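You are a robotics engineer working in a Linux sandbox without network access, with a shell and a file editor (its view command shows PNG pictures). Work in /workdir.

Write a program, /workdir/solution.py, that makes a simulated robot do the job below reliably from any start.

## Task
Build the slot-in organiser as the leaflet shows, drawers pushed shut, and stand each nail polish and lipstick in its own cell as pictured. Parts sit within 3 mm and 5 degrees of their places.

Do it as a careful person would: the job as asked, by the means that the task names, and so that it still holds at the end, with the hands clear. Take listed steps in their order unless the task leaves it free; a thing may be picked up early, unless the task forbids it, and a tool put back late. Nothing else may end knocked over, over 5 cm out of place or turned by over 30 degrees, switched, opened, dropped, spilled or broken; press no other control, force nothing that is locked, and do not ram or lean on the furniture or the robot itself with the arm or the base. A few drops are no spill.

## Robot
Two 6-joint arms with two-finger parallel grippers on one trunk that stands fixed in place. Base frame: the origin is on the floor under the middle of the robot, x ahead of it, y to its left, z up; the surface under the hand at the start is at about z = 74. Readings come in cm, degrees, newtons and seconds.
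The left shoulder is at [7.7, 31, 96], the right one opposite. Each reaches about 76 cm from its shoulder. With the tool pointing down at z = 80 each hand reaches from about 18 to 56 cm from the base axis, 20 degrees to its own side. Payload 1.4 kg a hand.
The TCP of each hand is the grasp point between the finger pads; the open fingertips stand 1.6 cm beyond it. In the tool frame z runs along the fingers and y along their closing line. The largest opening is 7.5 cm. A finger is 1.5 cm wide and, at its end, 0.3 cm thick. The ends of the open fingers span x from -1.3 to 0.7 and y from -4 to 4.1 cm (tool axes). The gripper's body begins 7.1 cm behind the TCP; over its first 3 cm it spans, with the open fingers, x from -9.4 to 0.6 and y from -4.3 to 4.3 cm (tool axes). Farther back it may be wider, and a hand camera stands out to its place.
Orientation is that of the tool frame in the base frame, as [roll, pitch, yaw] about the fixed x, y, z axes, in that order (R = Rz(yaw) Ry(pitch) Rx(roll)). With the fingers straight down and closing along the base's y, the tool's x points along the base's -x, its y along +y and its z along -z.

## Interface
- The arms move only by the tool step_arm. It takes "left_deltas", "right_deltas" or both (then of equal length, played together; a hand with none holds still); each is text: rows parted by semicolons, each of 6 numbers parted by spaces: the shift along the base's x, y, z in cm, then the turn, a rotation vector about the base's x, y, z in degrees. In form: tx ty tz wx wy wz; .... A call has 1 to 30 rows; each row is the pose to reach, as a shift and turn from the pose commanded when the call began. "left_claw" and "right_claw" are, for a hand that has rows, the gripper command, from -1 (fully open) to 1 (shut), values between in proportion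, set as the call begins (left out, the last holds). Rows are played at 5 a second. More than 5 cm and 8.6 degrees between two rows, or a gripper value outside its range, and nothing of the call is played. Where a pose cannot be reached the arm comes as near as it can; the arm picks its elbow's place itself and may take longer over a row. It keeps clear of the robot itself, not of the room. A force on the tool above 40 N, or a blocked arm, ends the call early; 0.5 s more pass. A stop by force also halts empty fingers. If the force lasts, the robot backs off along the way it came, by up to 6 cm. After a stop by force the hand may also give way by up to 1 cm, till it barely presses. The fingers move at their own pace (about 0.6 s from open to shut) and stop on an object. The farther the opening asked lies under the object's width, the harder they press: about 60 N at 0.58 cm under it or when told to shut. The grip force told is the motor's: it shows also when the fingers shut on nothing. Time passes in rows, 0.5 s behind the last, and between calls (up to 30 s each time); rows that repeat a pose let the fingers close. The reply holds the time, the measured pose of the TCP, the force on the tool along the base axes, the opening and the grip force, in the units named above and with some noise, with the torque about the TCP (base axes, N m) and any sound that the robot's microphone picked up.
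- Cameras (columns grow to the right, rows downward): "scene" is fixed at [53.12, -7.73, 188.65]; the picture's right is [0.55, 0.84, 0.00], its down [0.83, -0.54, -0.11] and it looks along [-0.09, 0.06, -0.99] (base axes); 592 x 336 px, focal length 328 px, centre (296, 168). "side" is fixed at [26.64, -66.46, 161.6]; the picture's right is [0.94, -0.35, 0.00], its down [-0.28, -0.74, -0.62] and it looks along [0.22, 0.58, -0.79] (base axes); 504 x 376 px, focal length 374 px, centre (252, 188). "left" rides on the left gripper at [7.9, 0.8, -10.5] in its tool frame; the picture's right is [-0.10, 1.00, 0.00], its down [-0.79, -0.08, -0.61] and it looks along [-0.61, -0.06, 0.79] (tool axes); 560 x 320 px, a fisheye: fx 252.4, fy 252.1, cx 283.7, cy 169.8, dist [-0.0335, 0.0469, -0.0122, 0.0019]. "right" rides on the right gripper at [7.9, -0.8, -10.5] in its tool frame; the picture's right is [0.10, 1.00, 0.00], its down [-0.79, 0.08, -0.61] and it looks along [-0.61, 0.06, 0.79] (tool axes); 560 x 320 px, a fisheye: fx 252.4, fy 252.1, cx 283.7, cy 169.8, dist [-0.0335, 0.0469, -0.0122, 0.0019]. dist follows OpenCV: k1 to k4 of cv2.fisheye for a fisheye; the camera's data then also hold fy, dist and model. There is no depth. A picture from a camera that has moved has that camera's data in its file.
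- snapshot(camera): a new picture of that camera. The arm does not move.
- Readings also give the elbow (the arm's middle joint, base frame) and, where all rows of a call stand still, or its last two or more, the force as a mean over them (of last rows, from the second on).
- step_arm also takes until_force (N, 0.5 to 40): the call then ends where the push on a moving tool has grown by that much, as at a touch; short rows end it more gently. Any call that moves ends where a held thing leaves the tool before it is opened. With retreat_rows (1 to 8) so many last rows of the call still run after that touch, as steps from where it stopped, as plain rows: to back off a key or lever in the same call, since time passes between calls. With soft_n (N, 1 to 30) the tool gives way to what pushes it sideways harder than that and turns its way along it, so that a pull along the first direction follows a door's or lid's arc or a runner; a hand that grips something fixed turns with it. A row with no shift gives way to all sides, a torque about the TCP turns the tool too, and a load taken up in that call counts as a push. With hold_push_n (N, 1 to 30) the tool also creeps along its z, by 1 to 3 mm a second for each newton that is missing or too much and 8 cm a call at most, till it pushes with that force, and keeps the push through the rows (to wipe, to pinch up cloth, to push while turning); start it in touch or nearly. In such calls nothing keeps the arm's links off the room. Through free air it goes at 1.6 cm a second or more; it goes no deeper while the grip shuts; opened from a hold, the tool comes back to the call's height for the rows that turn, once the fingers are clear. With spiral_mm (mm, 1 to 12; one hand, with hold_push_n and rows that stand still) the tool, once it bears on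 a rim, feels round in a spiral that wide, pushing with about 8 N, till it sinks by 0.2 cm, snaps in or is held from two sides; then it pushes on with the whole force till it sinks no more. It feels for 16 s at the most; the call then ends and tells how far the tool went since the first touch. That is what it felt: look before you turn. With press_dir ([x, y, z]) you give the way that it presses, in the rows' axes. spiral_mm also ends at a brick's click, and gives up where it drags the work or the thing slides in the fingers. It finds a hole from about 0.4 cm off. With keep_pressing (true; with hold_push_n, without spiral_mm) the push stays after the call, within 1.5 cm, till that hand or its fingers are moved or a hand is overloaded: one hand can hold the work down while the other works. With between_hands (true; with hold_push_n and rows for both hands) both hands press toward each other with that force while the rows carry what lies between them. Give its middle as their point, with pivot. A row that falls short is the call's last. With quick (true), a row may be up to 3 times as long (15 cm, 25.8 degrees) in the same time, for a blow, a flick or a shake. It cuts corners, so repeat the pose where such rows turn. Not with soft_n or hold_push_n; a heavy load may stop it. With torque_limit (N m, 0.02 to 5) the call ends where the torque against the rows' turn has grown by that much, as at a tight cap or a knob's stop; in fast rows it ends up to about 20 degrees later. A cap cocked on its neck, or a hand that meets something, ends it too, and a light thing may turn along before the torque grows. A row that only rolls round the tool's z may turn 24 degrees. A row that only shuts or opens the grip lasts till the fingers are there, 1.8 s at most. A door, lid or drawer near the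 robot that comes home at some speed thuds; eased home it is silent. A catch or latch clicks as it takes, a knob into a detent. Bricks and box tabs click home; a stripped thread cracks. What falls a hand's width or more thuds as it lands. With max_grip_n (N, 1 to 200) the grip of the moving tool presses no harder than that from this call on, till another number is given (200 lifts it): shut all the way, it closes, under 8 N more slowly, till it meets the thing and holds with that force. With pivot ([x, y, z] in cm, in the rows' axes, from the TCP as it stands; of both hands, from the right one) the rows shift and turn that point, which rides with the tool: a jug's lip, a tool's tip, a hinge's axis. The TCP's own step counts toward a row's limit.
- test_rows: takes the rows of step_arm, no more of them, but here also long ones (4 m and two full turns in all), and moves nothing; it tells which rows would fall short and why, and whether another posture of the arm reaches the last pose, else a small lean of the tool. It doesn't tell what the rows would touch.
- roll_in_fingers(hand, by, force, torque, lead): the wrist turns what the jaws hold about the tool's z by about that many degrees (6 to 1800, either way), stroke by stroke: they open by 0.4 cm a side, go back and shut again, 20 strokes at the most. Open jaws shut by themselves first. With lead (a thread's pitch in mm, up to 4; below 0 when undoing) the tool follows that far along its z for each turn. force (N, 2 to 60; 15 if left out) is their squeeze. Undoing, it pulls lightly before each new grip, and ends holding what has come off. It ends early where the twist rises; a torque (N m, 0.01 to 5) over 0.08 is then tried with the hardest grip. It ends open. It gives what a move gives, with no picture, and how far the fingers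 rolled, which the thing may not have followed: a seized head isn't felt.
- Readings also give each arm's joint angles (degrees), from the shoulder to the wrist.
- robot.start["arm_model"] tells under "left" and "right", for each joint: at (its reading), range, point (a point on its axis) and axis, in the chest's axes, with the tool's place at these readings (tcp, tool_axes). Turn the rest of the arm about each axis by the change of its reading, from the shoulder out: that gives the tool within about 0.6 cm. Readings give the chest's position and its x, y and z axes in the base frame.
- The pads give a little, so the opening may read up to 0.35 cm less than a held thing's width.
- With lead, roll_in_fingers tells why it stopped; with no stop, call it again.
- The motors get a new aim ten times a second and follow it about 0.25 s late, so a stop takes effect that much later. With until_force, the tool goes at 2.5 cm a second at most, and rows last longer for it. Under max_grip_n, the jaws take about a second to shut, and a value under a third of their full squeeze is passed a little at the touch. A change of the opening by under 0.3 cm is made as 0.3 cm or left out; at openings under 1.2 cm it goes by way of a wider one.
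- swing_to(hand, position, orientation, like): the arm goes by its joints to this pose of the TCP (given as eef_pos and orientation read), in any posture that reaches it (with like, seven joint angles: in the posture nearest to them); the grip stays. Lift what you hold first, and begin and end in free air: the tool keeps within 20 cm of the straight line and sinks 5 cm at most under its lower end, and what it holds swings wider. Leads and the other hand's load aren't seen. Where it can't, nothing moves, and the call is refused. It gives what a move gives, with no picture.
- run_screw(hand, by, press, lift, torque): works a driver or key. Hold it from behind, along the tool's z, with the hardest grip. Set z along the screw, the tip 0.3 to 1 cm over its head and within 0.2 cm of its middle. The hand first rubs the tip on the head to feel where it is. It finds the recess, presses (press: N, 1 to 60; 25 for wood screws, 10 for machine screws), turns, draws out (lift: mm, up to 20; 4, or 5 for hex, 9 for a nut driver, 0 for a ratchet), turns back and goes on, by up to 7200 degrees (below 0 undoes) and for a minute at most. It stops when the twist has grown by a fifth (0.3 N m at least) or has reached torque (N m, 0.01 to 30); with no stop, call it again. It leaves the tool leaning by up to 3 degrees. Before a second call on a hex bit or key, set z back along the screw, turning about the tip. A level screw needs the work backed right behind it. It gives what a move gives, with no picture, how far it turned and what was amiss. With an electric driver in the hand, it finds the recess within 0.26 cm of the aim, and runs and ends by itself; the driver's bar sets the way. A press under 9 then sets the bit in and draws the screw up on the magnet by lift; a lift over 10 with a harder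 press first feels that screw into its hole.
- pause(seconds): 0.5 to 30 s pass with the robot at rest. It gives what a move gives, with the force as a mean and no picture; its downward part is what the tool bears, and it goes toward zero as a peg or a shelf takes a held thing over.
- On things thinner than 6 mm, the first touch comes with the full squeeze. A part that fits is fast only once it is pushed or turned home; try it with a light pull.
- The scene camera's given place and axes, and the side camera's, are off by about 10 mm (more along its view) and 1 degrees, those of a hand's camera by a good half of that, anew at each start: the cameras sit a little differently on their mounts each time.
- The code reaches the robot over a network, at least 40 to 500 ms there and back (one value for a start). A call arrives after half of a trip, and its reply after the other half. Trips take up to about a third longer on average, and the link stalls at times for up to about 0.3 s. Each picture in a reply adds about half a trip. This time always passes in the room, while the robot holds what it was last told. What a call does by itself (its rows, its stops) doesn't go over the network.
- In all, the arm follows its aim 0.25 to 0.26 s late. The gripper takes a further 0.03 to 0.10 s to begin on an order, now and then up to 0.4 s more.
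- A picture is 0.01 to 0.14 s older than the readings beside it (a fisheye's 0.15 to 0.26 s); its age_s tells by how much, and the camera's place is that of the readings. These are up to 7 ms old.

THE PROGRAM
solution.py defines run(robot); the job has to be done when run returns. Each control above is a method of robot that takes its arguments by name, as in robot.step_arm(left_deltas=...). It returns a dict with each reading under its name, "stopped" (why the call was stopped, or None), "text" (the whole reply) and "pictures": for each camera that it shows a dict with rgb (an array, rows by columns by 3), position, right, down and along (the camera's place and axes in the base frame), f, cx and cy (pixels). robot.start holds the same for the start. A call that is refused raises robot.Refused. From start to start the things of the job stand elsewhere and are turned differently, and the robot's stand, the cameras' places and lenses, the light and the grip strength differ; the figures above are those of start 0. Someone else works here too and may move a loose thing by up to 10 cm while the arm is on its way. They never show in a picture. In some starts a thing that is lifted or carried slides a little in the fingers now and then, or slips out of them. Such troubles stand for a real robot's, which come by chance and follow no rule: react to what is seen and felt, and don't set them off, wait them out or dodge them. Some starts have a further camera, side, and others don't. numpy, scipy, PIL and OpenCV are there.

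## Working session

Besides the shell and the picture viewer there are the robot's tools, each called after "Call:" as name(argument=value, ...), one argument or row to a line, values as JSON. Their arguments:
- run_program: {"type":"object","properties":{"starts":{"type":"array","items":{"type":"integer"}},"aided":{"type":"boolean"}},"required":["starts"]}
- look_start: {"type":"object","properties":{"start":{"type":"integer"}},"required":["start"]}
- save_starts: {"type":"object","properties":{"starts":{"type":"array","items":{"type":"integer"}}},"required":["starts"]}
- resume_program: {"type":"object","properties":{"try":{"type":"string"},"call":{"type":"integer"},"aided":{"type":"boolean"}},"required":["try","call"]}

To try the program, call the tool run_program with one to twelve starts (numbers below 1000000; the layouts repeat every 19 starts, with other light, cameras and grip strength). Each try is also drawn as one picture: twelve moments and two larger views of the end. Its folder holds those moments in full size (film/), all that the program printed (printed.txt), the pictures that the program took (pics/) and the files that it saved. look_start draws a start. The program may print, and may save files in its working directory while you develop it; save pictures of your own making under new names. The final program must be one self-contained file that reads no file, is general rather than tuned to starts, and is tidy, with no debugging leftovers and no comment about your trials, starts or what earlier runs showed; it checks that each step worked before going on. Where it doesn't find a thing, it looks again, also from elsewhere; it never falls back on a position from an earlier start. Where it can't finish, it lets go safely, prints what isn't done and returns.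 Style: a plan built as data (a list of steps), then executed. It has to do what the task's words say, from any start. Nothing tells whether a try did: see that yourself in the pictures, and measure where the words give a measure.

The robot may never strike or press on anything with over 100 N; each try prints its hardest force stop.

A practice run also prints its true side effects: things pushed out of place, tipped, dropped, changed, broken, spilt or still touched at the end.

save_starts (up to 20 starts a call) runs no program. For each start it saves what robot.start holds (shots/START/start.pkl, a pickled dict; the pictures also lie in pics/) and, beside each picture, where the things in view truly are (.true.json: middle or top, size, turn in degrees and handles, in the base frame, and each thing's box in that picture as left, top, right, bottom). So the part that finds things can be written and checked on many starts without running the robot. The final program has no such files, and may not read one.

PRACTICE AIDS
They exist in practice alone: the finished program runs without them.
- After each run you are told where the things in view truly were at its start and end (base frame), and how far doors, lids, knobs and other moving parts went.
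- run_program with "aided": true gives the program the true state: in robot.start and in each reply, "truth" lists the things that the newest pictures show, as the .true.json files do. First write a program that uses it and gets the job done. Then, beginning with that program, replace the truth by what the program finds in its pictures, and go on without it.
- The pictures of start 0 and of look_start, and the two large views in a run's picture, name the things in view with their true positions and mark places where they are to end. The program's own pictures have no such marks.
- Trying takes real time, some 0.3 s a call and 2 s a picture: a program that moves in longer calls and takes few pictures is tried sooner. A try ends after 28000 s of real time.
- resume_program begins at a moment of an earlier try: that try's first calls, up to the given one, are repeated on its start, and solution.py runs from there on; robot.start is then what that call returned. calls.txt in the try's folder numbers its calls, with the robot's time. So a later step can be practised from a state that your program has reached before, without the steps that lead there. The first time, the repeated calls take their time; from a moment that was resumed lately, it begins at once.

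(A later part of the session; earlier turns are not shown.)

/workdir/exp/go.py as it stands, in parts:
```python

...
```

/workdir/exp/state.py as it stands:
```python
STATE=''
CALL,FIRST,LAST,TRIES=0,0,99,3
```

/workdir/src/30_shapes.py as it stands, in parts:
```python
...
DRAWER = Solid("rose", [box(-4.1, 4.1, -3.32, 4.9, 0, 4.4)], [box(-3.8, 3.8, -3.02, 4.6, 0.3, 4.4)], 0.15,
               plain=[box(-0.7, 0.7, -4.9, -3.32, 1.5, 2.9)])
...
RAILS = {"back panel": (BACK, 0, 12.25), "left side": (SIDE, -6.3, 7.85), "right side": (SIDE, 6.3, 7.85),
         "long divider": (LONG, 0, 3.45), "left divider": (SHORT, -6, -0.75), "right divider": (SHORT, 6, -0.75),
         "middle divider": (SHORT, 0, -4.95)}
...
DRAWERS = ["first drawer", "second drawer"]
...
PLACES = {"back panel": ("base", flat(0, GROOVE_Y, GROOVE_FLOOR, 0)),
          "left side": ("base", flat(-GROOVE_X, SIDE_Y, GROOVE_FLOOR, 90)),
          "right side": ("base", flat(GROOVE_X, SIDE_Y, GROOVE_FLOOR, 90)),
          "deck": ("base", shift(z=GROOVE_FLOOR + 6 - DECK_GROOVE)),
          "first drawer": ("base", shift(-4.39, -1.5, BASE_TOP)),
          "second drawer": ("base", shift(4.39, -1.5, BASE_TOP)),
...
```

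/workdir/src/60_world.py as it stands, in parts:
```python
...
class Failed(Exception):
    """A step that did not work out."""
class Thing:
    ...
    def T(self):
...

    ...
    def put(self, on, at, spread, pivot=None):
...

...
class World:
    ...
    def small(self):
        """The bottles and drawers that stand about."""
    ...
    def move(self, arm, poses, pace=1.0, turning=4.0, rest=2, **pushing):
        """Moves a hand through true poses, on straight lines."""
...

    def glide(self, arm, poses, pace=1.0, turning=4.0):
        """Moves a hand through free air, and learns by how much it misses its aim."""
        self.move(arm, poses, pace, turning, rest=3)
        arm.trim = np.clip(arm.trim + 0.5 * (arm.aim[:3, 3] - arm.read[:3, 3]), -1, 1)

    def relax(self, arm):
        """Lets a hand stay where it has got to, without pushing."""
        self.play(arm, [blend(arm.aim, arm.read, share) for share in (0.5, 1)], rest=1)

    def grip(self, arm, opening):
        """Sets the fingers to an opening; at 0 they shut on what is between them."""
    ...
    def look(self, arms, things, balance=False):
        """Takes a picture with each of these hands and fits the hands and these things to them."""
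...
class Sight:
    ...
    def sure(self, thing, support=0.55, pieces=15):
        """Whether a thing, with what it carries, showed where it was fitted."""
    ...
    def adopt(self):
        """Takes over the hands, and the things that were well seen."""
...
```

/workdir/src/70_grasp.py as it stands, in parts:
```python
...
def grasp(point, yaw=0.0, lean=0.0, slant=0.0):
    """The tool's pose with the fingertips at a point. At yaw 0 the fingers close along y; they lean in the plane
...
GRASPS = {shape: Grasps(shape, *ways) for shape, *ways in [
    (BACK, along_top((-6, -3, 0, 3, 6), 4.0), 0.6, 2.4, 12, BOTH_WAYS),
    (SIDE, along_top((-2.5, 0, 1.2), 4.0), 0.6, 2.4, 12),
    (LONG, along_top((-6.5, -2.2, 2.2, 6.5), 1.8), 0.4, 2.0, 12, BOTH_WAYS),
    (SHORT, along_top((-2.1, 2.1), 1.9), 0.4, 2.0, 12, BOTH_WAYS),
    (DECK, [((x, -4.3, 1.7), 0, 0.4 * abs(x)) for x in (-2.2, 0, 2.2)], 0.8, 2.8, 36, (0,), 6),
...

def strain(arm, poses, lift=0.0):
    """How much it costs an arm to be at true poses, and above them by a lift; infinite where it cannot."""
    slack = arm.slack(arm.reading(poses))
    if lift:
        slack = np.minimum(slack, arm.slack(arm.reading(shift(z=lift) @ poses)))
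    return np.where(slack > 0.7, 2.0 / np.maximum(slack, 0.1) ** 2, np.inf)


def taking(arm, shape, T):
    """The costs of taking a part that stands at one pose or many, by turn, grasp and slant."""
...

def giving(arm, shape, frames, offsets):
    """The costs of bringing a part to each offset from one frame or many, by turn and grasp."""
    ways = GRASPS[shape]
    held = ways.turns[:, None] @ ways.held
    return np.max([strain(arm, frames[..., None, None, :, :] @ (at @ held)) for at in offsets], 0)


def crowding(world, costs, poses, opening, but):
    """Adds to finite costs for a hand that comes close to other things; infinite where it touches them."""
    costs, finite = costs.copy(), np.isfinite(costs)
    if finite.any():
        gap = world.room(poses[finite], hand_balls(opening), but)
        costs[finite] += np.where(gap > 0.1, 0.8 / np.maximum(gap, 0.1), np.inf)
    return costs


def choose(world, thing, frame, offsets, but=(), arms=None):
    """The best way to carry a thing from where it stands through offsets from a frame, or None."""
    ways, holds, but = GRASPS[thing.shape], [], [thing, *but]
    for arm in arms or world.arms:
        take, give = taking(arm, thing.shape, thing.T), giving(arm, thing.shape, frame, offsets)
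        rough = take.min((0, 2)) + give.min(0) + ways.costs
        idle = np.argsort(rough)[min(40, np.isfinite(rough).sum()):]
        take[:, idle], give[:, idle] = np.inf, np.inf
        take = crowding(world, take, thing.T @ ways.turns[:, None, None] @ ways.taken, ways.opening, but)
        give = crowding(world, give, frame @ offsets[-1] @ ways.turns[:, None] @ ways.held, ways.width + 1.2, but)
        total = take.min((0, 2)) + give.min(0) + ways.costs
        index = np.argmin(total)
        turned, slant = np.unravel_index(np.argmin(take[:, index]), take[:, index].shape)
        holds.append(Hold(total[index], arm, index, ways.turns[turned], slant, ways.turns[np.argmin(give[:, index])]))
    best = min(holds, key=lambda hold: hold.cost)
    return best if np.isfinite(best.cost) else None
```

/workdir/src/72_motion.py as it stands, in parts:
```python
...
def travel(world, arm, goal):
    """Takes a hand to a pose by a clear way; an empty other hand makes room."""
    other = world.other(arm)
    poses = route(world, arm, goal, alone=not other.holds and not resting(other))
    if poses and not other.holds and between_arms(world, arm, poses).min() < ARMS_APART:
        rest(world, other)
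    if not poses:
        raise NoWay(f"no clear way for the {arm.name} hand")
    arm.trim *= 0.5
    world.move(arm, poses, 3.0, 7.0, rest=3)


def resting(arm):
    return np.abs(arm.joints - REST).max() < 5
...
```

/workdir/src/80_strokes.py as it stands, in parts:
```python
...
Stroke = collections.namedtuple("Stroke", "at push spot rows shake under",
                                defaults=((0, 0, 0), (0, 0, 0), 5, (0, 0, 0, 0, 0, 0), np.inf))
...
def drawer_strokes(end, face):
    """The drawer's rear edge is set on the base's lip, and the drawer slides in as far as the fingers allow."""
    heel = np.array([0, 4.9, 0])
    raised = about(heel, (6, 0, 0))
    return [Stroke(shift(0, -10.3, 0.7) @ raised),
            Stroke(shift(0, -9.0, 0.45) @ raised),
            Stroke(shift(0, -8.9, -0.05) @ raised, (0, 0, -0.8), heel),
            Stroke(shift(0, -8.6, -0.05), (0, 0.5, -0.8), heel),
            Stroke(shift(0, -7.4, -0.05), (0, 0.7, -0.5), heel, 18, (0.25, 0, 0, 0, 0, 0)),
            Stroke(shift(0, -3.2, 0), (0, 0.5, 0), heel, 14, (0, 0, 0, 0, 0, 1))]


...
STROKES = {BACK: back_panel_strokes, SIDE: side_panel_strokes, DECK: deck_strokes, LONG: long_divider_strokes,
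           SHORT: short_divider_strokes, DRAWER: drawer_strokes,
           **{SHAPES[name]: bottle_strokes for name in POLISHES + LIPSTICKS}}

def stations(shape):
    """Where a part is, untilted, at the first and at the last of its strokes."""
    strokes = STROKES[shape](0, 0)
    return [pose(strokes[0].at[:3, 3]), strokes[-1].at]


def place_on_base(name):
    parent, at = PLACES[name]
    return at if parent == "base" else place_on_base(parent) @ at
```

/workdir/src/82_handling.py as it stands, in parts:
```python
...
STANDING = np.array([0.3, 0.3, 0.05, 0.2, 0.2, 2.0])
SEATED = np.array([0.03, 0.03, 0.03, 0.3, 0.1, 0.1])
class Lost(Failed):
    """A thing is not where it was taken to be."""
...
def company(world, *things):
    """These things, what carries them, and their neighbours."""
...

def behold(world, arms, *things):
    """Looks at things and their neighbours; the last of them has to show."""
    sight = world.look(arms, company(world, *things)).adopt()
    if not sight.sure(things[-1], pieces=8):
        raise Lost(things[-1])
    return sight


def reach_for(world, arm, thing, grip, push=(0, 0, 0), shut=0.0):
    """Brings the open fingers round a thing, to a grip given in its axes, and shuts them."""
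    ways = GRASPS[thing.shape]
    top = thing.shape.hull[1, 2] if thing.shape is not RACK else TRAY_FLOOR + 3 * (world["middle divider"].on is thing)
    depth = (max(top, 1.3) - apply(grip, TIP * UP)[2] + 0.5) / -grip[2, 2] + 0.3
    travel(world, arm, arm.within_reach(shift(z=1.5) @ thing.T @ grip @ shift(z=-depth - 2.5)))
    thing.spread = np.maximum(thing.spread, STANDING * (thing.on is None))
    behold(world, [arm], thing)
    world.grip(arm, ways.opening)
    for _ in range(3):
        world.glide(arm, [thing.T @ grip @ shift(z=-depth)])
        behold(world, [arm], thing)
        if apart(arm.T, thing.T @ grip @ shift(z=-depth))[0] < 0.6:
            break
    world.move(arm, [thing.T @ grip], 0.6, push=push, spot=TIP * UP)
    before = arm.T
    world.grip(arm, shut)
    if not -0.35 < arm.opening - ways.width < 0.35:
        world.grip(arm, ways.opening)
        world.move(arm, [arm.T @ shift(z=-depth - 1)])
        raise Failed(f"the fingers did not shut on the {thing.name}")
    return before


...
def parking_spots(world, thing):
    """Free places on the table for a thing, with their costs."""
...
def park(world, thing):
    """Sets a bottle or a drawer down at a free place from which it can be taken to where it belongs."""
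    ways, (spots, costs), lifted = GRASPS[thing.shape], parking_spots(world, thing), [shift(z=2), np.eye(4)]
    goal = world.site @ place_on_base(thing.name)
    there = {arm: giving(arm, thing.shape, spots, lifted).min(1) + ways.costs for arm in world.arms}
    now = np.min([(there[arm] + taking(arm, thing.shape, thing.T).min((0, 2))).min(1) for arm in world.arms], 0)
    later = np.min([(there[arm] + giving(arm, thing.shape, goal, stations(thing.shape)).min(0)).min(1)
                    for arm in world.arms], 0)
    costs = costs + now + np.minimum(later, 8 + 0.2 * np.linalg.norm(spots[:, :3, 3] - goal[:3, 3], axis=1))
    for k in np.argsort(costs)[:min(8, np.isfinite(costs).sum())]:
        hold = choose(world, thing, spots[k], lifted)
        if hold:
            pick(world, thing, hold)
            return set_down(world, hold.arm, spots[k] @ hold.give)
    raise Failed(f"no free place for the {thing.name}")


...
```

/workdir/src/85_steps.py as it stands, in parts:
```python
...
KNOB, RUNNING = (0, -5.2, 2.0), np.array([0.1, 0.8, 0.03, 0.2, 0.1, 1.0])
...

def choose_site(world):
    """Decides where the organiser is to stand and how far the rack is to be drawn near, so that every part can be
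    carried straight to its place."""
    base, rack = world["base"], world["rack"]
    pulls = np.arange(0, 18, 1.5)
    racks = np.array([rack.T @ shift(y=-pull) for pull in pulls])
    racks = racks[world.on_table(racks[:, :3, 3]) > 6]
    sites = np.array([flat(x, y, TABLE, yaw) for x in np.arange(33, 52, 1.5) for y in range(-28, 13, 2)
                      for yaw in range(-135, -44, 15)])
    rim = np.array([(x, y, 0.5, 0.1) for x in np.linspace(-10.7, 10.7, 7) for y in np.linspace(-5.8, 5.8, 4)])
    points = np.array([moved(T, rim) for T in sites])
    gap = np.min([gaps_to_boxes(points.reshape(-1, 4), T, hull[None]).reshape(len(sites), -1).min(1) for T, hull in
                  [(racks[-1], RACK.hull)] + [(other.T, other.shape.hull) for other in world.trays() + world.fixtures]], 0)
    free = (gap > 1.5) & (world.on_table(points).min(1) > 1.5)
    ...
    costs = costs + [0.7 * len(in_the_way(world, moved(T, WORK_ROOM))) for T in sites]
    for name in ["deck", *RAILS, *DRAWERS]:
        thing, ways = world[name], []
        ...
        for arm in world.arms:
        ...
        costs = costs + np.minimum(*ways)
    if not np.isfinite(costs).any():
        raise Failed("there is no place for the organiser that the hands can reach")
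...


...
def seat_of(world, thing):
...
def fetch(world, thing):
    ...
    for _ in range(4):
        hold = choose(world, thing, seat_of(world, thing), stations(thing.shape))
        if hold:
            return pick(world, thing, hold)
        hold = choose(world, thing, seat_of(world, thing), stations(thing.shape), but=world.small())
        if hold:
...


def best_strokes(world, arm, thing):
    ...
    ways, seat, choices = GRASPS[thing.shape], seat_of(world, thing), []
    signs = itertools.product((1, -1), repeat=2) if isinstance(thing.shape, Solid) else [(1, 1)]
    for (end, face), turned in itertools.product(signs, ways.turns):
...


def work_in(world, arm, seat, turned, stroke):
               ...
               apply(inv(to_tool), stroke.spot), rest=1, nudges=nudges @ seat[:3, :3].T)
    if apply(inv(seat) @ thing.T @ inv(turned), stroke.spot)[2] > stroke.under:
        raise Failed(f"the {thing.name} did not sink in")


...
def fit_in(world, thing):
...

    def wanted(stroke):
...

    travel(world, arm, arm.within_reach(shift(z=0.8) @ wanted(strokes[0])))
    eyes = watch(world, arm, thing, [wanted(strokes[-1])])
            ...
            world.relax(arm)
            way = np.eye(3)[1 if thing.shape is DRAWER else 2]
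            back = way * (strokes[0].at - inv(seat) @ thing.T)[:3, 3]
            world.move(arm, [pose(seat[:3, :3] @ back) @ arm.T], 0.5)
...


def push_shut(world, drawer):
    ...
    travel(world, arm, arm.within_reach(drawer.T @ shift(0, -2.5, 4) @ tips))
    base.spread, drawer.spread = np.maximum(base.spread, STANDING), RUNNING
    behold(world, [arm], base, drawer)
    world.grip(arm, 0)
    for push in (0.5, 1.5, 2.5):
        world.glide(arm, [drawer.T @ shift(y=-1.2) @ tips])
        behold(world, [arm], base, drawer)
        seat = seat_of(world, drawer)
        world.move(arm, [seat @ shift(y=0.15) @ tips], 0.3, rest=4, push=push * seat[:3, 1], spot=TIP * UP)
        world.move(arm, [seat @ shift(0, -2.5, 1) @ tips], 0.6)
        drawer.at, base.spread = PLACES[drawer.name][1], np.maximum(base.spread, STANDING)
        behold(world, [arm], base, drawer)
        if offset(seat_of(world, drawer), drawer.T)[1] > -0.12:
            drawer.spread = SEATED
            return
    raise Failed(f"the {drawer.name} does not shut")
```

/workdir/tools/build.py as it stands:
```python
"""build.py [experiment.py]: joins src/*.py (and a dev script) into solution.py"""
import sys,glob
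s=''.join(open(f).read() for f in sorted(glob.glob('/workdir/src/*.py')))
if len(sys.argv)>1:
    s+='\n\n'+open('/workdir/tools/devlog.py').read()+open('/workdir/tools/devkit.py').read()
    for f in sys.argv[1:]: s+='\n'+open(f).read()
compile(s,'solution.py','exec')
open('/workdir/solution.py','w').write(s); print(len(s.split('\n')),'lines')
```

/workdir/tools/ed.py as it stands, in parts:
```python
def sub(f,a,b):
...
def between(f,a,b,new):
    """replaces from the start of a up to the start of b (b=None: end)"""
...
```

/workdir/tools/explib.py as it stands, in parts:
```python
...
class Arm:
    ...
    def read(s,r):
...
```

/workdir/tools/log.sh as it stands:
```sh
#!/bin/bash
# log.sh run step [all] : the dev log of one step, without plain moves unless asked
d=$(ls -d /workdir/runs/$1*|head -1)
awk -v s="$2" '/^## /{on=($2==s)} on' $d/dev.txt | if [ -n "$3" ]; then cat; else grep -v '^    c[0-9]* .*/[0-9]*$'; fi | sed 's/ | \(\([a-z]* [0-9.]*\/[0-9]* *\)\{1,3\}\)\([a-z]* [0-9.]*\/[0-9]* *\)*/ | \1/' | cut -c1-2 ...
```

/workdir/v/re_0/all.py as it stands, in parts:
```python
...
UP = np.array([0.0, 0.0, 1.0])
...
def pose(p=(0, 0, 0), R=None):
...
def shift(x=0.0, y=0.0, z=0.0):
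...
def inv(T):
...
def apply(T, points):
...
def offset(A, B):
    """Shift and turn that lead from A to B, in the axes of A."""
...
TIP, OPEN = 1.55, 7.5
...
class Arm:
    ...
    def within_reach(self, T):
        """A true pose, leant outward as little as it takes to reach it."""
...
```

```bash
cd /workdir && python3 - <<'E'
import sys; sys.path.insert(0,'tools')
from ed import *
# planning with the real strokes
sub('src/70_grasp.py','def strain(arm, poses, lift=0.0):','def strain(arm, poses, lift=0.0, margin=0.7):')
sub('src/70_grasp.py','slack > 0.7,','slack > margin,')
between('src/70_grasp.py','def giving(','def crowding','''def giving(arm, shape, frames, courses):
    """The costs of bringing a part along the easiest of some courses (lists of offsets from one frame or many), by
    turn and grasp."""
    ways = GRASPS[shape]
    held = ways.turns[:, None] @ ways.held
    return np.min([np.max([strain(arm, frames[..., None, None, :, :] @ (at @ held)) for at in course], 0)
                   for course in courses], 0)


''')
sub('src/70_grasp.py','''def choose(world, thing, frame, offsets, but=(), arms=None):
    """The best way to carry a thing from where it stands through offsets from a frame, or None."""''','''def choose(world, thing, frame, courses, but=(), arms=None):
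    """The best way to carry a thing from where it stands along a course in a frame, or None."""''')
sub('src/70_grasp.py','giving(arm, thing.shape, frame, offsets)','giving(arm, thing.shape, frame, courses)')
sub('src/70_grasp.py','frame @ offsets[-1] @','frame @ courses[0][-1] @')
between('src/80_strokes.py','def stations(','def place_on_base','''def variants(shape):
    """The lists of strokes for a part, with either end and either face leading."""
    sided = isinstance(shape, Solid) and shape is not DRAWER
    return [STROKES[shape](*signs) for signs in itertools.product((1, -1)[:1 + sided], repeat=2)]


def courses(shape):
    return [[stroke.at for stroke in strokes] for strokes in variants(shape)]


def stations(shape):
    """A rough course: where a part is, untilted, at the first and at the last of its strokes."""
    strokes = STROKES[shape](0, 0)
    return [[pose(strokes[0].at[:3, 3]), strokes[-1].at]]


''')
sub('src/80_strokes.py','''    return [Stroke(shift(0, -10.3, 0.7) @ raised),
            Stroke(shift(0, -9.0, 0.45) @ raised),''','''    return [Stroke(shift(0, -10.8, 0.6) @ raised),
            Stroke(shift(0, -8.9, 0.5) @ raised),''')
sub('src/82_handling.py','parking_spots(world, thing), [shift(z=2), np.eye(4)]','parking_spots(world, thing), [[shift(z=2), np.eye(4)]]')
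between('src/82_handling.py','def behold(','def reach_for','''def behold(world, arms, *things):
    """Looks at things and their neighbours; the things have to show."""
    sight = world.look(arms, company(world, *things)).adopt()
    for thing in reversed(things):
        if not sight.sure(thing, pieces=8):
            raise Lost(thing)
    return sight


''')
between('src/85_steps.py','''    for name in ["deck", *RAILS, *DRAWERS]:''','    if not np.isfinite(costs).any():','''    best = np.argsort((costs + carrying(world, racks, sites, stations)).min(0))[:40]
    sites = sites[best]
    costs = costs[:, best] + carrying(world, racks, sites, courses)
''')
sub('src/85_steps.py','def choose_site(world):','''def carrying(world, racks, sites, course_of):
    """The cost of carrying all the parts to their places, for each place of the rack and each of the organiser."""
    costs = 0
    for name in ["deck", *RAILS, *DRAWERS]:
        thing, ways = world[name], []
        starts = racks @ thing.at if thing.on is world["rack"] else thing.T[None]
        for arm in world.arms:
            take = taking(arm, thing.shape, starts).min((1, 3)) + GRASPS[thing.shape].costs
            give = giving(arm, thing.shape, sites @ place_on_base(name), course_of(thing.shape)).min(1)
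            ways.append(((np.minimum(take, 6) if name in DRAWERS else take)[:, None] + give).min(-1))
        costs = costs + np.minimum(*ways)
    return costs


def choose_site(world):''')
sub('src/85_steps.py','''seat_of(world, thing), stations(thing.shape))
        if hold:
            return''','''seat_of(world, thing), courses(thing.shape))
        if hold:
            return''')
sub('src/85_steps.py','stations(thing.shape), but=world.small())','courses(thing.shape), but=world.small())')
between('src/85_steps.py','    signs = itertools.product((1, -1), repeat=2) if','        lever =','''    for strokes, turned in itertools.product(variants(thing.shape), ways.turns):
        poses = np.array([seat @ stroke.at @ turned @ inv(thing.at) for stroke in strokes])
        cost = crowding(world, strain(arm, poses, margin=0.1), poses, ways.width + 1.2, [thing]).max()
''')
sub('src/85_steps.py','''    if apply(inv(seat) @ thing.T @ inv(turned), stroke.spot)[2] > stroke.under:
        raise Failed(f"the {thing.name} did not sink in")''','''    spot = apply(inv(seat) @ thing.T @ inv(turned), stroke.spot)
    if spot[2] > stroke.under or np.linalg.norm(spot - apply(stroke.at, stroke.spot)) > 1.0:
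        raise Failed(f"the {thing.name} did not slip in")''')
sub('src/85_steps.py','''    travel(world, arm, arm.within_reach(shift(z=0.8) @ wanted(strokes[0])))''','''    way_out = np.array([0, -1.0, 0]) if thing.shape is DRAWER else UP
    travel(world, arm, arm.within_reach(pose(seat_of(world, thing)[:3, :3] @ (way_out + 0.4 * UP)) @ wanted(strokes[0])))''')
sub('src/85_steps.py','''            way = np.eye(3)[1 if thing.shape is DRAWER else 2]
            back = way * (strokes[0].at - inv(seat) @ thing.T)[:3, 3]''','''            back = np.abs(way_out) * (strokes[0].at - inv(seat) @ thing.T)[:3, 3] + 0.5 * way_out''')
between('src/85_steps.py','''    world.grip(arm, 0)
    for push in (0.5''','''    raise Failed(f"the {drawer.name} does not shut")''','''    world.grip(arm, 0)
    for push in (0.5, 1.2, 2.0):
        world.glide(arm, [drawer.T @ shift(y=-1.2) @ tips])
        world.look([arm], company(world, base, drawer)).adopt()
        seat = seat_of(world, drawer)
        world.move(arm, [seat @ shift(y=0.15) @ tips], 0.3, rest=4, push=push * seat[:3, 1], spot=TIP * UP)
        drawer.at, base.spread = PLACES[drawer.name][1], np.maximum(base.spread, STANDING)
        try:
            behold(world, [arm], base)
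        finally:
            gap = max(0.0, -offset(seat_of(world, drawer), arm.T @ inv(tips))[1])
            world.move(arm, [seat @ shift(0, -2.5 - gap, 1) @ tips], 0.6)
        drawer.put(base, PLACES[drawer.name][1] @ shift(y=-gap), SEATED)
        if gap < 0.15:
            return
''')
sub('src/85_steps.py','''    base.spread, drawer.spread = np.maximum(base.spread, STANDING), RUNNING
    behold(world, [arm], base, drawer)''','''    base.spread, drawer.spread = np.maximum(base.spread, STANDING), RUNNING
    behold(world, [arm], base)''')
between('src/60_world.py','    def glide(','    def relax','''    def glide(self, arm, poses, pace=1.0, turning=4.0, learning=0.5):
        """Moves a hand through free air, and learns by how much it misses its aim."""
        self.move(arm, poses, pace, turning, rest=3)
        miss = arm.aim[:3, 3] - arm.read[:3, 3]
        if np.linalg.norm(miss) > 1.4:
            self.move(arm, [shift(z=2) @ arm.T], 0.6)
            raise Failed(f"something is in the way of the {arm.name} hand")
        arm.trim = np.clip(arm.trim + learning * miss, -0.7, 0.7)

''')
sub('src/72_motion.py','''    world.move(arm, poses, 3.0, 7.0, rest=3)


def resting''','''    world.glide(arm, poses, 3.0, 7.0, learning=0)


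def resting''')
E
grep -n "stations(" src/*.py; python3 tools/mock.py st/*/s.txt
```

```text
src/80_strokes.py:115:def stations(shape):
src/82_handling.py:103:    later = np.min([(there[arm] + giving(arm, thing.shape, goal, stations(thing.shape)).min(0)).min(1)
0 calls 289 pics 163 t 935 cpu 26 1:site(38,0|-90) pull 6.0 | 3:l:redlip l:rac <HAND -0.5@drag> <HAND -0.1@drag>
2 calls 297 pics 167 t 998 cpu 28 1:site(44,2|-90) pull 12.0 | 3:l:redlip l:oralip l:rac <HAND -0.4@drag> <HAND -0.1@drag>
3 calls 268 pics 153 t 896 cpu 28 1:site(33,-6|-90) pull 0.0
4 calls 297 pics 167 t 980 cpu 29 1:site(42,0|-90) pull 13.5 | 2:r:secdra l:bas | 3:l:oralip l:rac <HAND -1.9@drag>
5 calls 306 pics 170 t 1012 cpu 31 1:site(38,-2|-90) pull 6.0 | 2:r:bas r:bas | 3:l:purlip l:rac <HAND -0.4@drag> | 8:r:firdra r:firdra
6 calls 324 pics 178 t 1097 cpu 33 1:site(42,0|-90) pull 12.0 | 2:r:secdra r:bas l:pinlip r:bas r:oralip | 3:l:redlip l:rac <HAND -0.4@drag> <HAND 0.0@drag>
7 calls 294 pics 163 t 969 cpu 25 1:site(46,-12|-120) pull 15.0 | 3:r:oralip l:rac <HAND -0.3@drag> <HAND 0.0@drag>
8 calls 273 pics 156 t 903 cpu 31 1:site(33,-6|-90) pull 0.0 | 2:r:bas r:bas
9 calls 306 pics 171 t 1007 cpu 30 1:site(38,4|-90) pull 7.5 | 2:r:secdra r:bas | 3:l:pinlip l:purlip l:rac <HAND -1.4@drag>
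```

```bash
cd /workdir && python3 tools/go.py 99 3
```

```text
2408 lines
call 0
```

Call:
run_program(
  starts=[0,3,1],
  aided=true,
)

```text
start 0: the program ran to its end; ended at 469 s after 226 calls; force stops 0; side effects: org drawer2 is still touched; picture: runs/020_start0/film.png
truly, at the start (base frame, cm): organiser base middle [51.7, -5.2, 75.0], turned 14.0 degrees; back panel middle [63.7, 26.5, 77.5], turned -90.0 degrees; side panel middle [59.3, 32.8, 77.5], turned -90.0 degrees; side panel middle [59.3, 20.2, 77.5], turned -90.0 degrees; small drawer middle [47.7, -30.5, 76.7], turned -90.0 degrees; small drawer middle [47.7, -42.5, 76.7], turned -90.0 degrees; top deck middle [60.5, -36.5, 76.2], turned -90.0 degrees; long divider middle [54.9, 26.5, 76.0], turned -90.0 degrees; short divider middle [50.7, 32.5, 76.0], turned -90.0 degrees; short divider middle [50.7, 20.5, 76.0], turned -90.0 degrees; short divider middle [46.5, 26.5, 76.0], turned -90.0 degrees; teal nail polish middle [33.6, -36.9, 78.0], turned 130.0 degrees; yellow nail polish middle [41.2, -21.6, 78.0], turned -24.0 degrees; blue nail polish middle [33.9, -42.9, 78.0], turned -93.0 degrees; green nail polish middle [39.7, -37.6, 78.5], turned -81.0 degrees; red lipstick middle [55.0, 12.0, 77.7], turned 39.0 degrees
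truly, at the end (base frame, cm): organiser base middle [38.0, -0.9, 75.0], turned -90.0 degrees; back panel middle [41.7, -0.9, 77.8], turned 90.0 degrees; side panel middle [38.0, 8.0, 77.8], turned 0.0 degrees; side panel middle [38.1, -9.8, 77.8], turned 0.0 degrees; small drawer middle [47.7, -30.5, 76.7], turned -90.0 degrees; small drawer middle [25.0, 2.3, 77.9], turned -89.0 degrees; top deck middle [38.0, -0.9, 81.9], turned -90.0 degrees; long divider middle [49.7, 26.3, 76.0], turned -90.0 degrees; short divider middle [45.5, 32.2, 76.0], turned -90.0 degrees; short divider middle [45.6, 20.2, 76.0], turned -90.0 degrees; short divider middle [41.3, 26.2, 76.0], turned -90.0 degrees; teal nail polish middle [33.6, -36.9, 78.0], turned 130.0 degrees; yellow nail polish middle [41.2, -21.6, 78.0], turned -24.0 degrees; blue nail polish middle [33.9, -42.9, 78.0], turned -93.0 degrees; green nail polish middle [39.7, -37.6, 78.5], turned -81.0 degrees; red lipstick middle [38.9, 53.0, 77.7], turned -66.0 degrees
FAILED 4 back panel c85 the back panel did not go home
FAILED 7 deck c192 the deck did not go home
FAILED 8 first drawer c222 the left arm could not go on
FAILED 8 first drawer c224 the left arm could not go on
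FAILED 8 first drawer c226 the left arm could not go on

start 3: the program ran to its end; ended at 303 s after 122 calls; force stops 0; side effects: none; picture: runs/020_start3/film.png
truly, at the start (base frame, cm): organiser base middle [50.3, -9.8, 75.0], turned -174.0 degrees; back panel middle [58.7, 21.5, 77.5], turned -90.0 degrees; side panel middle [54.3, 27.8, 77.5], turned -90.0 degrees; side panel middle [54.3, 15.2, 77.5], turned -90.0 degrees; small drawer middle [43.4, -37.1, 76.7], turned -94.0 degrees; small drawer middle [42.6, -49.1, 76.7], turned -94.0 degrees; top deck middle [55.7, -43.9, 76.2], turned -94.0 degrees; long divider middle [49.9, 21.5, 76.0], turned -90.0 degrees; short divider middle [45.7, 27.5, 76.0], turned -90.0 degrees; short divider middle [45.7, 15.5, 76.0], turned -90.0 degrees; short divider middle [41.5, 21.5, 76.0], turned -90.0 degrees; teal nail polish middle [29.1, -27.4, 78.0], turned 18.0 degrees; yellow nail polish middle [35.0, -33.8, 78.5], turned -94.0 degrees; blue nail polish middle [32.4, -47.1, 78.5], turned 71.0 degrees; green nail polish middle [34.6, -39.6, 78.5], turned -94.0 degrees; red lipstick middle [63.9, 29.0, 77.7], turned 162.0 degrees
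truly, at the end (base frame, cm): organiser base middle [34.7, -6.0, 75.0], turned -91.0 degrees; back panel middle [38.4, -6.0, 77.8], turned 89.0 degrees; side panel middle [34.9, 2.9, 77.8], turned -1.0 degrees; side panel middle [54.3, 15.2, 77.5], turned -90.0 degrees; small drawer middle [43.4, -37.1, 76.7], turned -94.0 degrees; small drawer middle [42.6, -49.1, 76.7], turned -94.0 degrees; top deck middle [55.7, -43.9, 76.2], turned -94.0 degrees; long divider middle [49.9, 21.5, 76.0], turned -90.0 degrees; short divider middle [45.7, 27.5, 76.0], turned -90.0 degrees; short divider middle [45.7, 15.5, 76.0], turned -90.0 degrees; short divider middle [41.5, 21.5, 76.0], turned -90.0 degrees; teal nail polish middle [29.1, -27.4, 78.0], turned 18.0 degrees; yellow nail polish middle [35.0, -33.8, 78.5], turned -94.0 degrees; blue nail polish middle [32.4, -47.1, 78.5], turned 71.0 degrees; green nail polish middle [34.6, -39.6, 78.5], turned -94.0 degrees; red lipstick middle [63.9, 29.0, 77.7], turned 162.0 degrees
FAILED 6 right side c110 the right side is not where it was
FAILED 6 right side c115 the right side is not where it was
FAILED 6 right side c122 the right side is not where it was

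start 1: the program ran to its end; ended at 264 s after 110 calls; force stops 0; side effects: org side2 is still touched; picture: runs/020_start1/film.png
truly, at the start (base frame, cm): organiser base middle [45.2, -2.8, 75.0], turned -19.0 degrees; back panel middle [58.7, 21.5, 77.5], turned -90.0 degrees; side panel middle [54.3, 27.8, 77.5], turned -90.0 degrees; side panel middle [54.3, 15.2, 77.5], turned -90.0 degrees; small drawer middle [41.2, -38.2, 76.7], turned 90.0 degrees; small drawer middle [41.5, -48.1, 76.7], turned -92.0 degrees; top deck middle [54.5, -42.6, 76.2], turned -92.0 degrees; long divider middle [49.9, 21.5, 76.0], turned -90.0 degrees; short divider middle [45.7, 27.5, 76.0], turned -90.0 degrees; short divider middle [45.7, 15.5, 76.0], turned -90.0 degrees; short divider middle [41.5, 21.5, 76.0], turned -90.0 degrees; teal nail polish middle [33.0, -44.6, 78.5], turned -92.0 degrees; yellow nail polish middle [33.4, -21.8, 78.0], turned 62.0 degrees; blue nail polish middle [32.8, -50.4, 78.5], turned -92.0 degrees; green nail polish middle [33.3, -38.8, 78.5], turned -92.0 degrees; red lipstick middle [38.4, 32.8, 78.2], turned 89.0 degrees
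truly, at the end (base frame, cm): organiser base middle [34.4, -5.4, 75.0], turned -89.0 degrees; back panel middle [38.1, -5.3, 77.8], turned 91.0 degrees; side panel middle [34.4, 3.5, 77.8], turned 1.0 degrees; side panel middle [35.9, -14.3, 85.7], turned 1.0 degrees; small drawer middle [41.2, -38.2, 76.7], turned 90.0 degrees; small drawer middle [41.5, -48.1, 76.7], turned -92.0 degrees; top deck middle [54.5, -42.6, 76.2], turned -92.0 degrees; long divider middle [49.9, 21.5, 76.0], turned -90.0 degrees; short divider middle [45.7, 27.5, 76.0], turned -90.0 degrees; short divider middle [45.7, 15.5, 76.0], turned -90.0 degrees; short divider middle [41.5, 21.5, 76.0], turned -90.0 degrees; teal nail polish middle [33.0, -44.6, 78.5], turned -92.0 degrees; yellow nail polish middle [33.4, -21.8, 78.0], turned 62.0 degrees; blue nail polish middle [32.8, -50.4, 78.5], turned -92.0 degrees; green nail polish middle [33.3, -38.8, 78.5], turned -92.0 degrees; red lipstick middle [38.4, 32.8, 78.2], turned 89.0 degrees
FAILED 5 left side c67 the left side is not where it was
FAILED 6 right side c102 the right side is not where it was
FAILED 6 right side c106 the right side is not where it was
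FAILED 6 right side c110 the right side is not where it was
```

```bash
cd /workdir; tools/log.sh 020_start0 4 | grep -v truth | tail -22; python3 tools/tr.py 020_start0 72 100 back; tools/log.sh 020_start0 7 | grep -v truth| tail -24 | head -12;python3 tools/tr.py 020_start0 184 194 deck;  tools/log.sh 020_start0 8 all | tail -16
```

```text
  L72 0.5s l[0.70 0.43 0.04 -0.3 0.9 -0.4] r[0.26 0.03 0.46 0.1 -1.5 -1.1] | bacpan 0.89/134 bas 0.98/356 rac 0.98/25 grip[0.17 0.01 0.13 0.2 0.3 0.1]
  L75 0.5s l[0.04 0.03 0.01 -0.1 -0.0 0.0] r[0.04 -0.01 -0.01 -0.0 -0.1 0.0] | bacpan 0.86/136 bas 0.97/289 rac 1.00/26 grip[0.00 -0.00 -0.02 0.0 -0.5 0.0]
   stroke spot [0.64 0.12 0.36] want [0.45 0.30 0.70] rot [5.6 -4.4 0.3] want [6.0 -4.0 -0.0]
   stroke spot [0.64 -0.31 -0.08] want [0.45 -0.15 0.40] rot [5.9 -4.6 0.7] want [6.0 -4.0 -0.0]
   stroke spot [-0.12 -0.30 -0.13] want [0.20 0.00 0.10] rot [-0.3 -3.6 0.7] want [0.0 -4.0 0.0]
   stroke spot [-0.16 -0.31 -0.10] want [-0.10 0.00 0.00] rot [-0.6 -2.7 0.7] want [0.0 -2.6 0.0]
   stroke spot [-0.30 -0.24 -0.12] want [-0.10 0.00 0.00] rot [-0.5 0.1 0.4] want [0.0 0.0 0.0]
   stroke spot [0.03 -0.23 -0.10] want [0.00 0.00 0.00] rot [-0.7 -0.3 0.3] want [0.0 0.0 0.0]
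  L83 0.5s l[-0.03 0.04 -0.06 0.1 -0.1 0.0] r[0.01 -0.01 -0.00 -0.0 -0.0 -0.0] | bacpan 0.89/88 bas 0.96/286 rac 0.97/27 grip[-0.16 0.00 -0.19 0.1 2.0 -0.1]
FAILED the back panel did not go home
== f4_0 call 85 cpu 20
## 4 fit_in back panel 1
  L89 0.4s l[-0.13 0.02 0.10 -0.3 -0.1 0.2] r[-0.13 -0.45 0.30 1.6 -0.5 -0.9] | bacpan 0.97/163 bas 0.94/370 rac 1.00/10 grip[0.12 0.02 0.23 0.0 -1.3 0.1]
  L92 0.4s l[0.02 -0.01 -0.02 0.0 -0.0 -0.0] r[0.01 0.01 -0.02 0.0 0.0 0.0] | bacpan 0.94/153 bas 0.94/345 rac 0.96/11 grip[-0.00 -0.02 -0.00 -0.1 -0.2 -0.0]
   stroke spot [0.47 -0.43 0.68] want [0.45 -0.30 0.70] rot [-6.2 -4.0 -0.1] want [-6.0 -4.0 0.0]
   stroke spot [0.54 0.46 0.22] want [0.45 0.15 0.40] rot [-5.5 -4.1 -0.5] want [-6.0 -4.0 0.0]
   stroke spot [0.21 0.28 -0.01] want [0.20 0.00 0.10] rot [0.1 -3.9 -0.2] want [0.0 -4.0 0.0]
   stroke spot [0.07 0.21 -0.04] want [-0.10 0.00 0.00] rot [0.4 -3.0 -0.1] want [0.0 -2.6 0.0]
   stroke spot [-0.09 0.08 -0.12] want [-0.10 0.00 0.00] rot [0.5 0.2 -0.4] want [0.0 0.0 0.0]
   stroke spot [0.17 0.13 -0.12] want [0.00 0.00 0.00] rot [0.7 -0.2 -0.4] want [0.0 0.0 0.0]
  L100 0.4s l[0.01 0.04 -0.13 0.2 0.2 0.1] r[0.02 -0.02 -0.02 -0.0 0.0 -0.0] | bacpan 0.88/107 bas 0.93/333 rac 1.00/12 grip[-0.12 0.01 -0.16 0.1 1.5 -0.1]
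== 5 call 103 cpu 22
72 snap base(38.5 -1.1 -88 t0)  back (-0.5 4.1 7.7 y0 t7)
73 step base(38.5 -1.1 -88 t0)  back (0.0 3.6 6.1 y0 t7)
76 step base(38.5 -1.1 -88 t0)  back (0.3 3.4 5.0 y0 t7)
77 step base(38.3 -1.1 -87 t0)  back (0.2 3.4 4.5 y-1 t7)
78 step base(38.1 -1.1 -87 t0)  back (-0.1 3.7 4.4 y-1 t3)
79 step base(38.1 -1.1 -87 t0)  back (-0.1 3.7 4.3 y-1 t3)
80 step base(38.1 -1.1 -88 t0)  back (-0.1 3.7 3.8 y0 t1)
81 step base(38.1 -1.1 -88 t0)  back (-0.1 3.8 3.8 y0 t1)
84 step base(38.1 -1.1 -88 t0)  back (-0.1 3.7 3.8 y0 t1)
85 step base(38.1 -1.1 -88 t0)  back (-0.1 3.7 6.5 y0 t1)
86 step base(38.1 -1.1 -88 t0)  back (0.3 3.8 7.8 y0 t8)
90 step base(38.1 -1.1 -88 t0)  back (0.0 3.8 6.2 y0 t8)
93 step base(38.1 -1.1 -88 t0)  back (-0.1 3.7 5.3 y0 t8)
94 step base(38.3 -1.1 -89 t0)  back (0.1 4.0 4.8 y1 t7)
95 step base(38.3 -1.0 -89 t0)  back (-0.2 3.7 4.5 y1 t4)
96 step base(38.3 -1.0 -88 t0)  back (-0.1 3.7 4.3 y0 t3)
97 step base(38.2 -1.0 -89 t0)  back (-0.0 3.7 3.8 y0 t0)
98 step base(38.2 -1.0 -89 t0)  back (-0.0 3.7 3.8 y1 t0)
  L167 0.3s r[-0.27 -0.19 0.30 -2.3 -0.4 -1.6] | dec 0.97/241 tra 0.83/56 firdra 0.56/170 
  L170 0.2s r[-0.20 0.06 0.02 0.0 0.3 -0.3] | dec 0.91/302 tra 0.88/49 secdra 0.73/68 
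  L179 0.4s r[0.79 -0.08 0.09 1.1 1.2 0.1] l[-0.49 -0.03 0.11 -0.0 -1.3 0.5] | dec 0.85/382 bas 0.93/98 bacpan 0.39/11 grip[0.06 -0.02 -0.46 -0.6 0.3 0.3]
  L182 0.4s r[0.84 -0.13 0.09 1.1 1.3 0.1] l[0.01 0.02 -0.00 0.0 -0.0 0.0] | dec 0.86/377 bas 0.94/95 bacpan 0.27/10 grip[0.00 -0.00 -0.00 -0.0 0.0 0.0]
   stroke spot [0.25 -0.46 0.55] want [0.30 -0.50 0.45] rot [4.3 4.2 0.0] want [4.0 4.0 0.0]
   stroke spot [-0.28 -0.56 0.53] want [-0.25 -0.50 0.30] rot [4.2 4.3 -0.2] want [4.0 4.0 0.0]
   stroke spot [-0.21 -0.42 0.76] want [0.00 -0.50 0.15] rot [4.4 0.8 -0.0] want [4.0 0.0 0.0]
   stroke spot [-0.22 0.30 0.82] want [0.00 0.10 0.10] rot [4.5 0.7 0.4] want [4.0 0.0 0.0]
   stroke spot [0.04 0.12 0.76] want [0.00 0.00 0.00] rot [0.4 0.6 -0.1] want [0.0 0.0 0.0]
   stroke spot [-0.08 -0.29 0.60] want [0.00 0.00 0.00] rot [-0.5 0.3 0.3] want [0.0 0.0 0.0]
  L190 0.4s r[0.87 -0.29 -0.01 1.1 1.2 0.5] l[0.01 0.01 0.00 0.0 -0.0 0.0] | dec 0.88/374 bas 0.93/93 bacpan 0.09/5 grip[-0.05 -0.01 -0.01 -0.2 0.8 0.1]
FAILED the deck did not go home
184 step base(38.0 -0.9 -90 t0)  top d(0.9 -0.4 9.3 y0 t6)
185 step base(38.0 -0.8 -90 t0)  top d(0.8 -0.3 8.9 y0 t6)
186 step base(38.0 -0.8 -90 t0)  top d(0.6 0.2 9.0 y1 t6)
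187 step base(38.0 -0.9 -90 t0)  top d(0.8 0.3 8.6 y0 t2)
188 step base(38.0 -0.9 -90 t0)  top d(0.9 0.1 8.6 y0 t1)
191 step base(38.0 -0.9 -90 t0)  top d(0.9 0.0 8.6 y1 t1)
192 step base(38.0 -0.9 -90 t0)  top d(0.9 -0.1 10.4 y1 t1)
193 step base(38.0 -0.9 -90 t0)  top d(0.2 -0.7 11.5 y1 t6)
    c219 t454 l n15 at[21.0 42.5 103.0] off[0.02 0.00 -0.09 -0.1 0.0 0.2] F[0 -1 -1] w7.41/0
    c220 t460 r n30 at[20.8 3.2 80.5] off[-0.29 0.05 -0.03 0.2 0.2 -0.3] F[0 0 -0] w0.23/60
    c221 t461 r n1 at[20.8 3.2 80.5] off[-0.29 0.04 -0.03 0.2 0.2 -0.3] F[-1 -0 -0] w0.23/60
    c222 t464 l n25 at[21.9 30.5 91.1] off[0.00 0.00 0.00 0.0 0.0 0.0] F[-0 0 0] w7.41/0 left hand out of reach, approached as far as the arm can: row 13 (row 13: the arm would meet the robot's body;
FAILED the left arm could not go on
== f8_0 call 222 cpu 35
## 8 fit_in first drawer 1
    c223 t466 r n4 at[20.9 3.2 80.4] off[-0.20 -0.02 -0.07 0.1 0.2 -0.3] F[0 0 -1] w0.23/60
    c224 t467 l n14 at[21.9 30.5 91.1] off[0.00 0.00 0.00 0.0 0.0 0.0] F[0 1 0] w7.41/0 left hand out of reach, approached as far as the arm can: row 1 (row 1: the arm would meet the robot's body; s
FAILED the left arm could not go on
== f8_1 call 224 cpu 35
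## 8 fit_in first drawer 2
    c225 t468 r n4 at[20.9 3.2 80.4] off[-0.19 -0.02 -0.07 0.1 0.2 -0.3] F[-1 0 -0] w0.23/60
    c226 t469 l n14 at[21.9 30.5 91.1] off[0.00 0.00 0.00 0.0 0.0 0.0] F[-1 1 -0] w7.41/0 left hand out of reach, approached as far as the arm can: row 1 (row 1: the arm would meet the robot's body; s
FAILED the left arm could not go on
== f8_2 call 226 cpu 35
```

```bash
cd /workdir && tools/log.sh 020_start3 6; tools/log.sh 020_start1 5 | head -8;  tools/log.sh 020_start1 6
```

```text
## 6 fit_in right side 0
  L110 0.2s l[-0.77 0.75 -0.26 0.3 0.6 0.6] | rigsid 0.37/55 rac 0.99/78 londiv 0.24/66 
     truth rigsid err[-0.88 0.15 0.01] yaw -89.9/-90 tilt 3.2/0
FAILED the right side is not where it was
== f6_0 call 110 cpu 27
## 6 fit_in right side 1
  find rack 1.24 [45.9 21.0 74.0] yaw -90 tilt 0
  L113 0.2s l[0.04 -0.26 -0.55 -0.3 -0.6 0.3] | rac 0.98/67 rigsid 0.63/38 londiv 0.96/18 
     truth rigsid err[-0.51 0.44 0.00] yaw -90.4/-90 tilt 0.2/0
  L113 0.2s l[0.16 -0.28 -0.52 -0.2 -0.6 0.5] | rac 0.98/67 rigsid 0.63/38 londiv 0.96/18 
     truth rigsid err[-0.50 0.27 -0.00] yaw -90.6/-90 tilt 0.3/0
  L115 0.2s l[-0.24 -0.06 0.15 0.6 0.5 0.6] | rigsid 0.37/56 rac 0.97/67 londiv 0.23/84 
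     truth rigsid err[-0.67 0.18 -0.01] yaw -89.8/-90 tilt 1.1/0
FAILED the right side is not where it was
== f6_1 call 115 cpu 28
## 6 fit_in right side 2
  find rack 1.59 [46.2 21.8 74.0] yaw -90 tilt 0
  L117 0.2s l[-0.00 -0.08 -0.21 -0.8 -0.4 0.1] | rac 0.96/67 rigsid 0.61/38 londiv 0.85/19 
     truth rigsid err[-0.45 0.49 0.00] yaw -90.3/-90 tilt 0.3/0
  L117 0.2s l[0.04 -0.13 -0.17 -0.7 -0.4 0.3] | rac 0.96/67 rigsid 0.61/38 londiv 0.85/19 
     truth rigsid err[-0.39 0.41 0.00] yaw -90.4/-90 tilt 0.4/0
  L119 0.2s l[-0.09 -0.01 0.22 0.6 0.5 0.7] | rigsid 0.99/65 rac 0.96/67 londiv 0.91/88 
     truth rigsid err[-0.41 0.33 0.00] yaw -89.8/-90 tilt 0.1/0
  L122 0.2s l[-0.11 -0.08 -0.07 0.1 -0.1 -0.1] | rigsid 0.36/66 rac 0.97/84 londiv 0.23/72 
     truth rigsid err[-0.60 0.33 -0.01] yaw -89.8/-90 tilt 1.6/0
FAILED the right side is not where it was
== f6_2 call 122 cpu 30
## 5 fit_in left side 0
  L57 0.2s l[-0.94 0.27 0.14 -0.2 -0.6 0.5] | lefsid 0.93/53 rac 0.99/73 londiv 0.89/45 
     truth lefsid err[0.12 -0.74 -0.02] yaw -90.6/-90 tilt 0.1/0
  L60 0.2s l[0.00 0.01 -0.07 -0.1 -0.0 -0.0] | lefsid 0.92/59 rac 0.78/75 londiv 0.88/38 
     truth lefsid err[0.11 -0.73 -0.02] yaw -90.5/-90 tilt 0.1/0
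  L67 0.6s l[-0.66 0.66 -0.06 -0.7 -0.7 -0.2] r[0.28 0.45 0.15 -1.8 0.8 -0.9] | lefsid 0.54/87 bas 0.62/206 bacpan 0.60/152 grip[-0.07 -0.01 -0.03 0.0 -1.0 0.2]
     truth lefsid err[-0.13 -0.69 -0.16] yaw 1.4/2 tilt 5.6/5 bas err[-0.32 -0.66 0.01] yaw -89.5/-89 tilt 0.1/0
FAILED the left side is not where it was
## 6 fit_in right side 0
  L91 0.2s l[-0.40 -0.65 0.58 1.9 -0.7 -0.7] | rigsid 0.89/43 rac 1.00/44 londiv 0.87/62 
     truth rigsid err[-0.07 -0.59 -0.02] yaw -90.4/-90 tilt 0.1/0
  L94 0.2s l[0.12 0.03 -0.04 -0.1 -0.0 -0.1] | rigsid 0.69/53 rac 0.99/46 londiv 0.86/89 
     truth rigsid err[-0.08 -0.63 -0.01] yaw -90.6/-90 tilt 0.3/0
  L102 0.5s l[-0.64 -0.19 0.73 1.6 -1.2 -2.0] r[0.22 -0.40 0.24 1.3 1.7 0.5] | rigsid 0.47/107 bas 0.60/103 bacpan 0.75/152 grip[0.12 0.00 -0.26 -0.1 -2.2 0.1]
     truth rigsid err[-0.25 -0.99 0.24] yaw 2.3/2 tilt 9.5/9 bas err[-0.18 -1.00 0.01] yaw -89.1/-89 tilt 0.1/0
FAILED the right side is not where it was
== f6_0 call 102 cpu 25
## 6 fit_in right side 1
  L106 0.5s l[-0.06 -0.01 -0.02 -0.1 -0.2 -0.0] r[0.23 -0.37 0.17 1.6 1.7 0.4] | rigsid 0.51/103 bas 0.69/161 bacpan 0.77/140 grip[-0.08 0.00 -0.24 -0.4 0.7 -0.1]
     truth rigsid err[-0.27 -0.98 0.18] yaw 1.0/1 tilt 6.4/6 bas err[-0.17 -1.02 0.02] yaw -88.9/-89 tilt 0.1/0
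FAILED the right side is not where it was
== f6_1 call 106 cpu 26
## 6 fit_in right side 2
  L110 0.5s l[-0.14 -0.01 -0.03 0.0 -0.4 0.2] r[0.30 -0.27 0.30 1.5 1.6 0.4] | rigsid 0.47/113 bas 0.67/158 bacpan 0.82/134 grip[0.10 0.00 -0.22 -0.1 -2.3 -0.1]
     truth rigsid err[-0.20 -1.10 0.18] yaw 0.9/1 tilt 5.5/3 bas err[-0.16 -1.01 0.02] yaw -89.0/-89 tilt 0.1/0
FAILED the right side is not where it was
== f6_2 call 110 cpu 26
```

```bash
cd /workdir && python3 -c "
import cv2,numpy as np
r=lambda s,n:cv2.imread('runs/020_start%d/L%04d.jpg'%(s,n))
a=r(3,122)[100:640,300:1000]; b=r(1,106); 
cv2.imwrite('v/a.png',np.vstack([np.hstack([a,r(3,119)[100:640,300:1000]]),np.hstack([b[60:600,200:900],b[700:1240,200:900]])]))"
```

```text
(no output)
```

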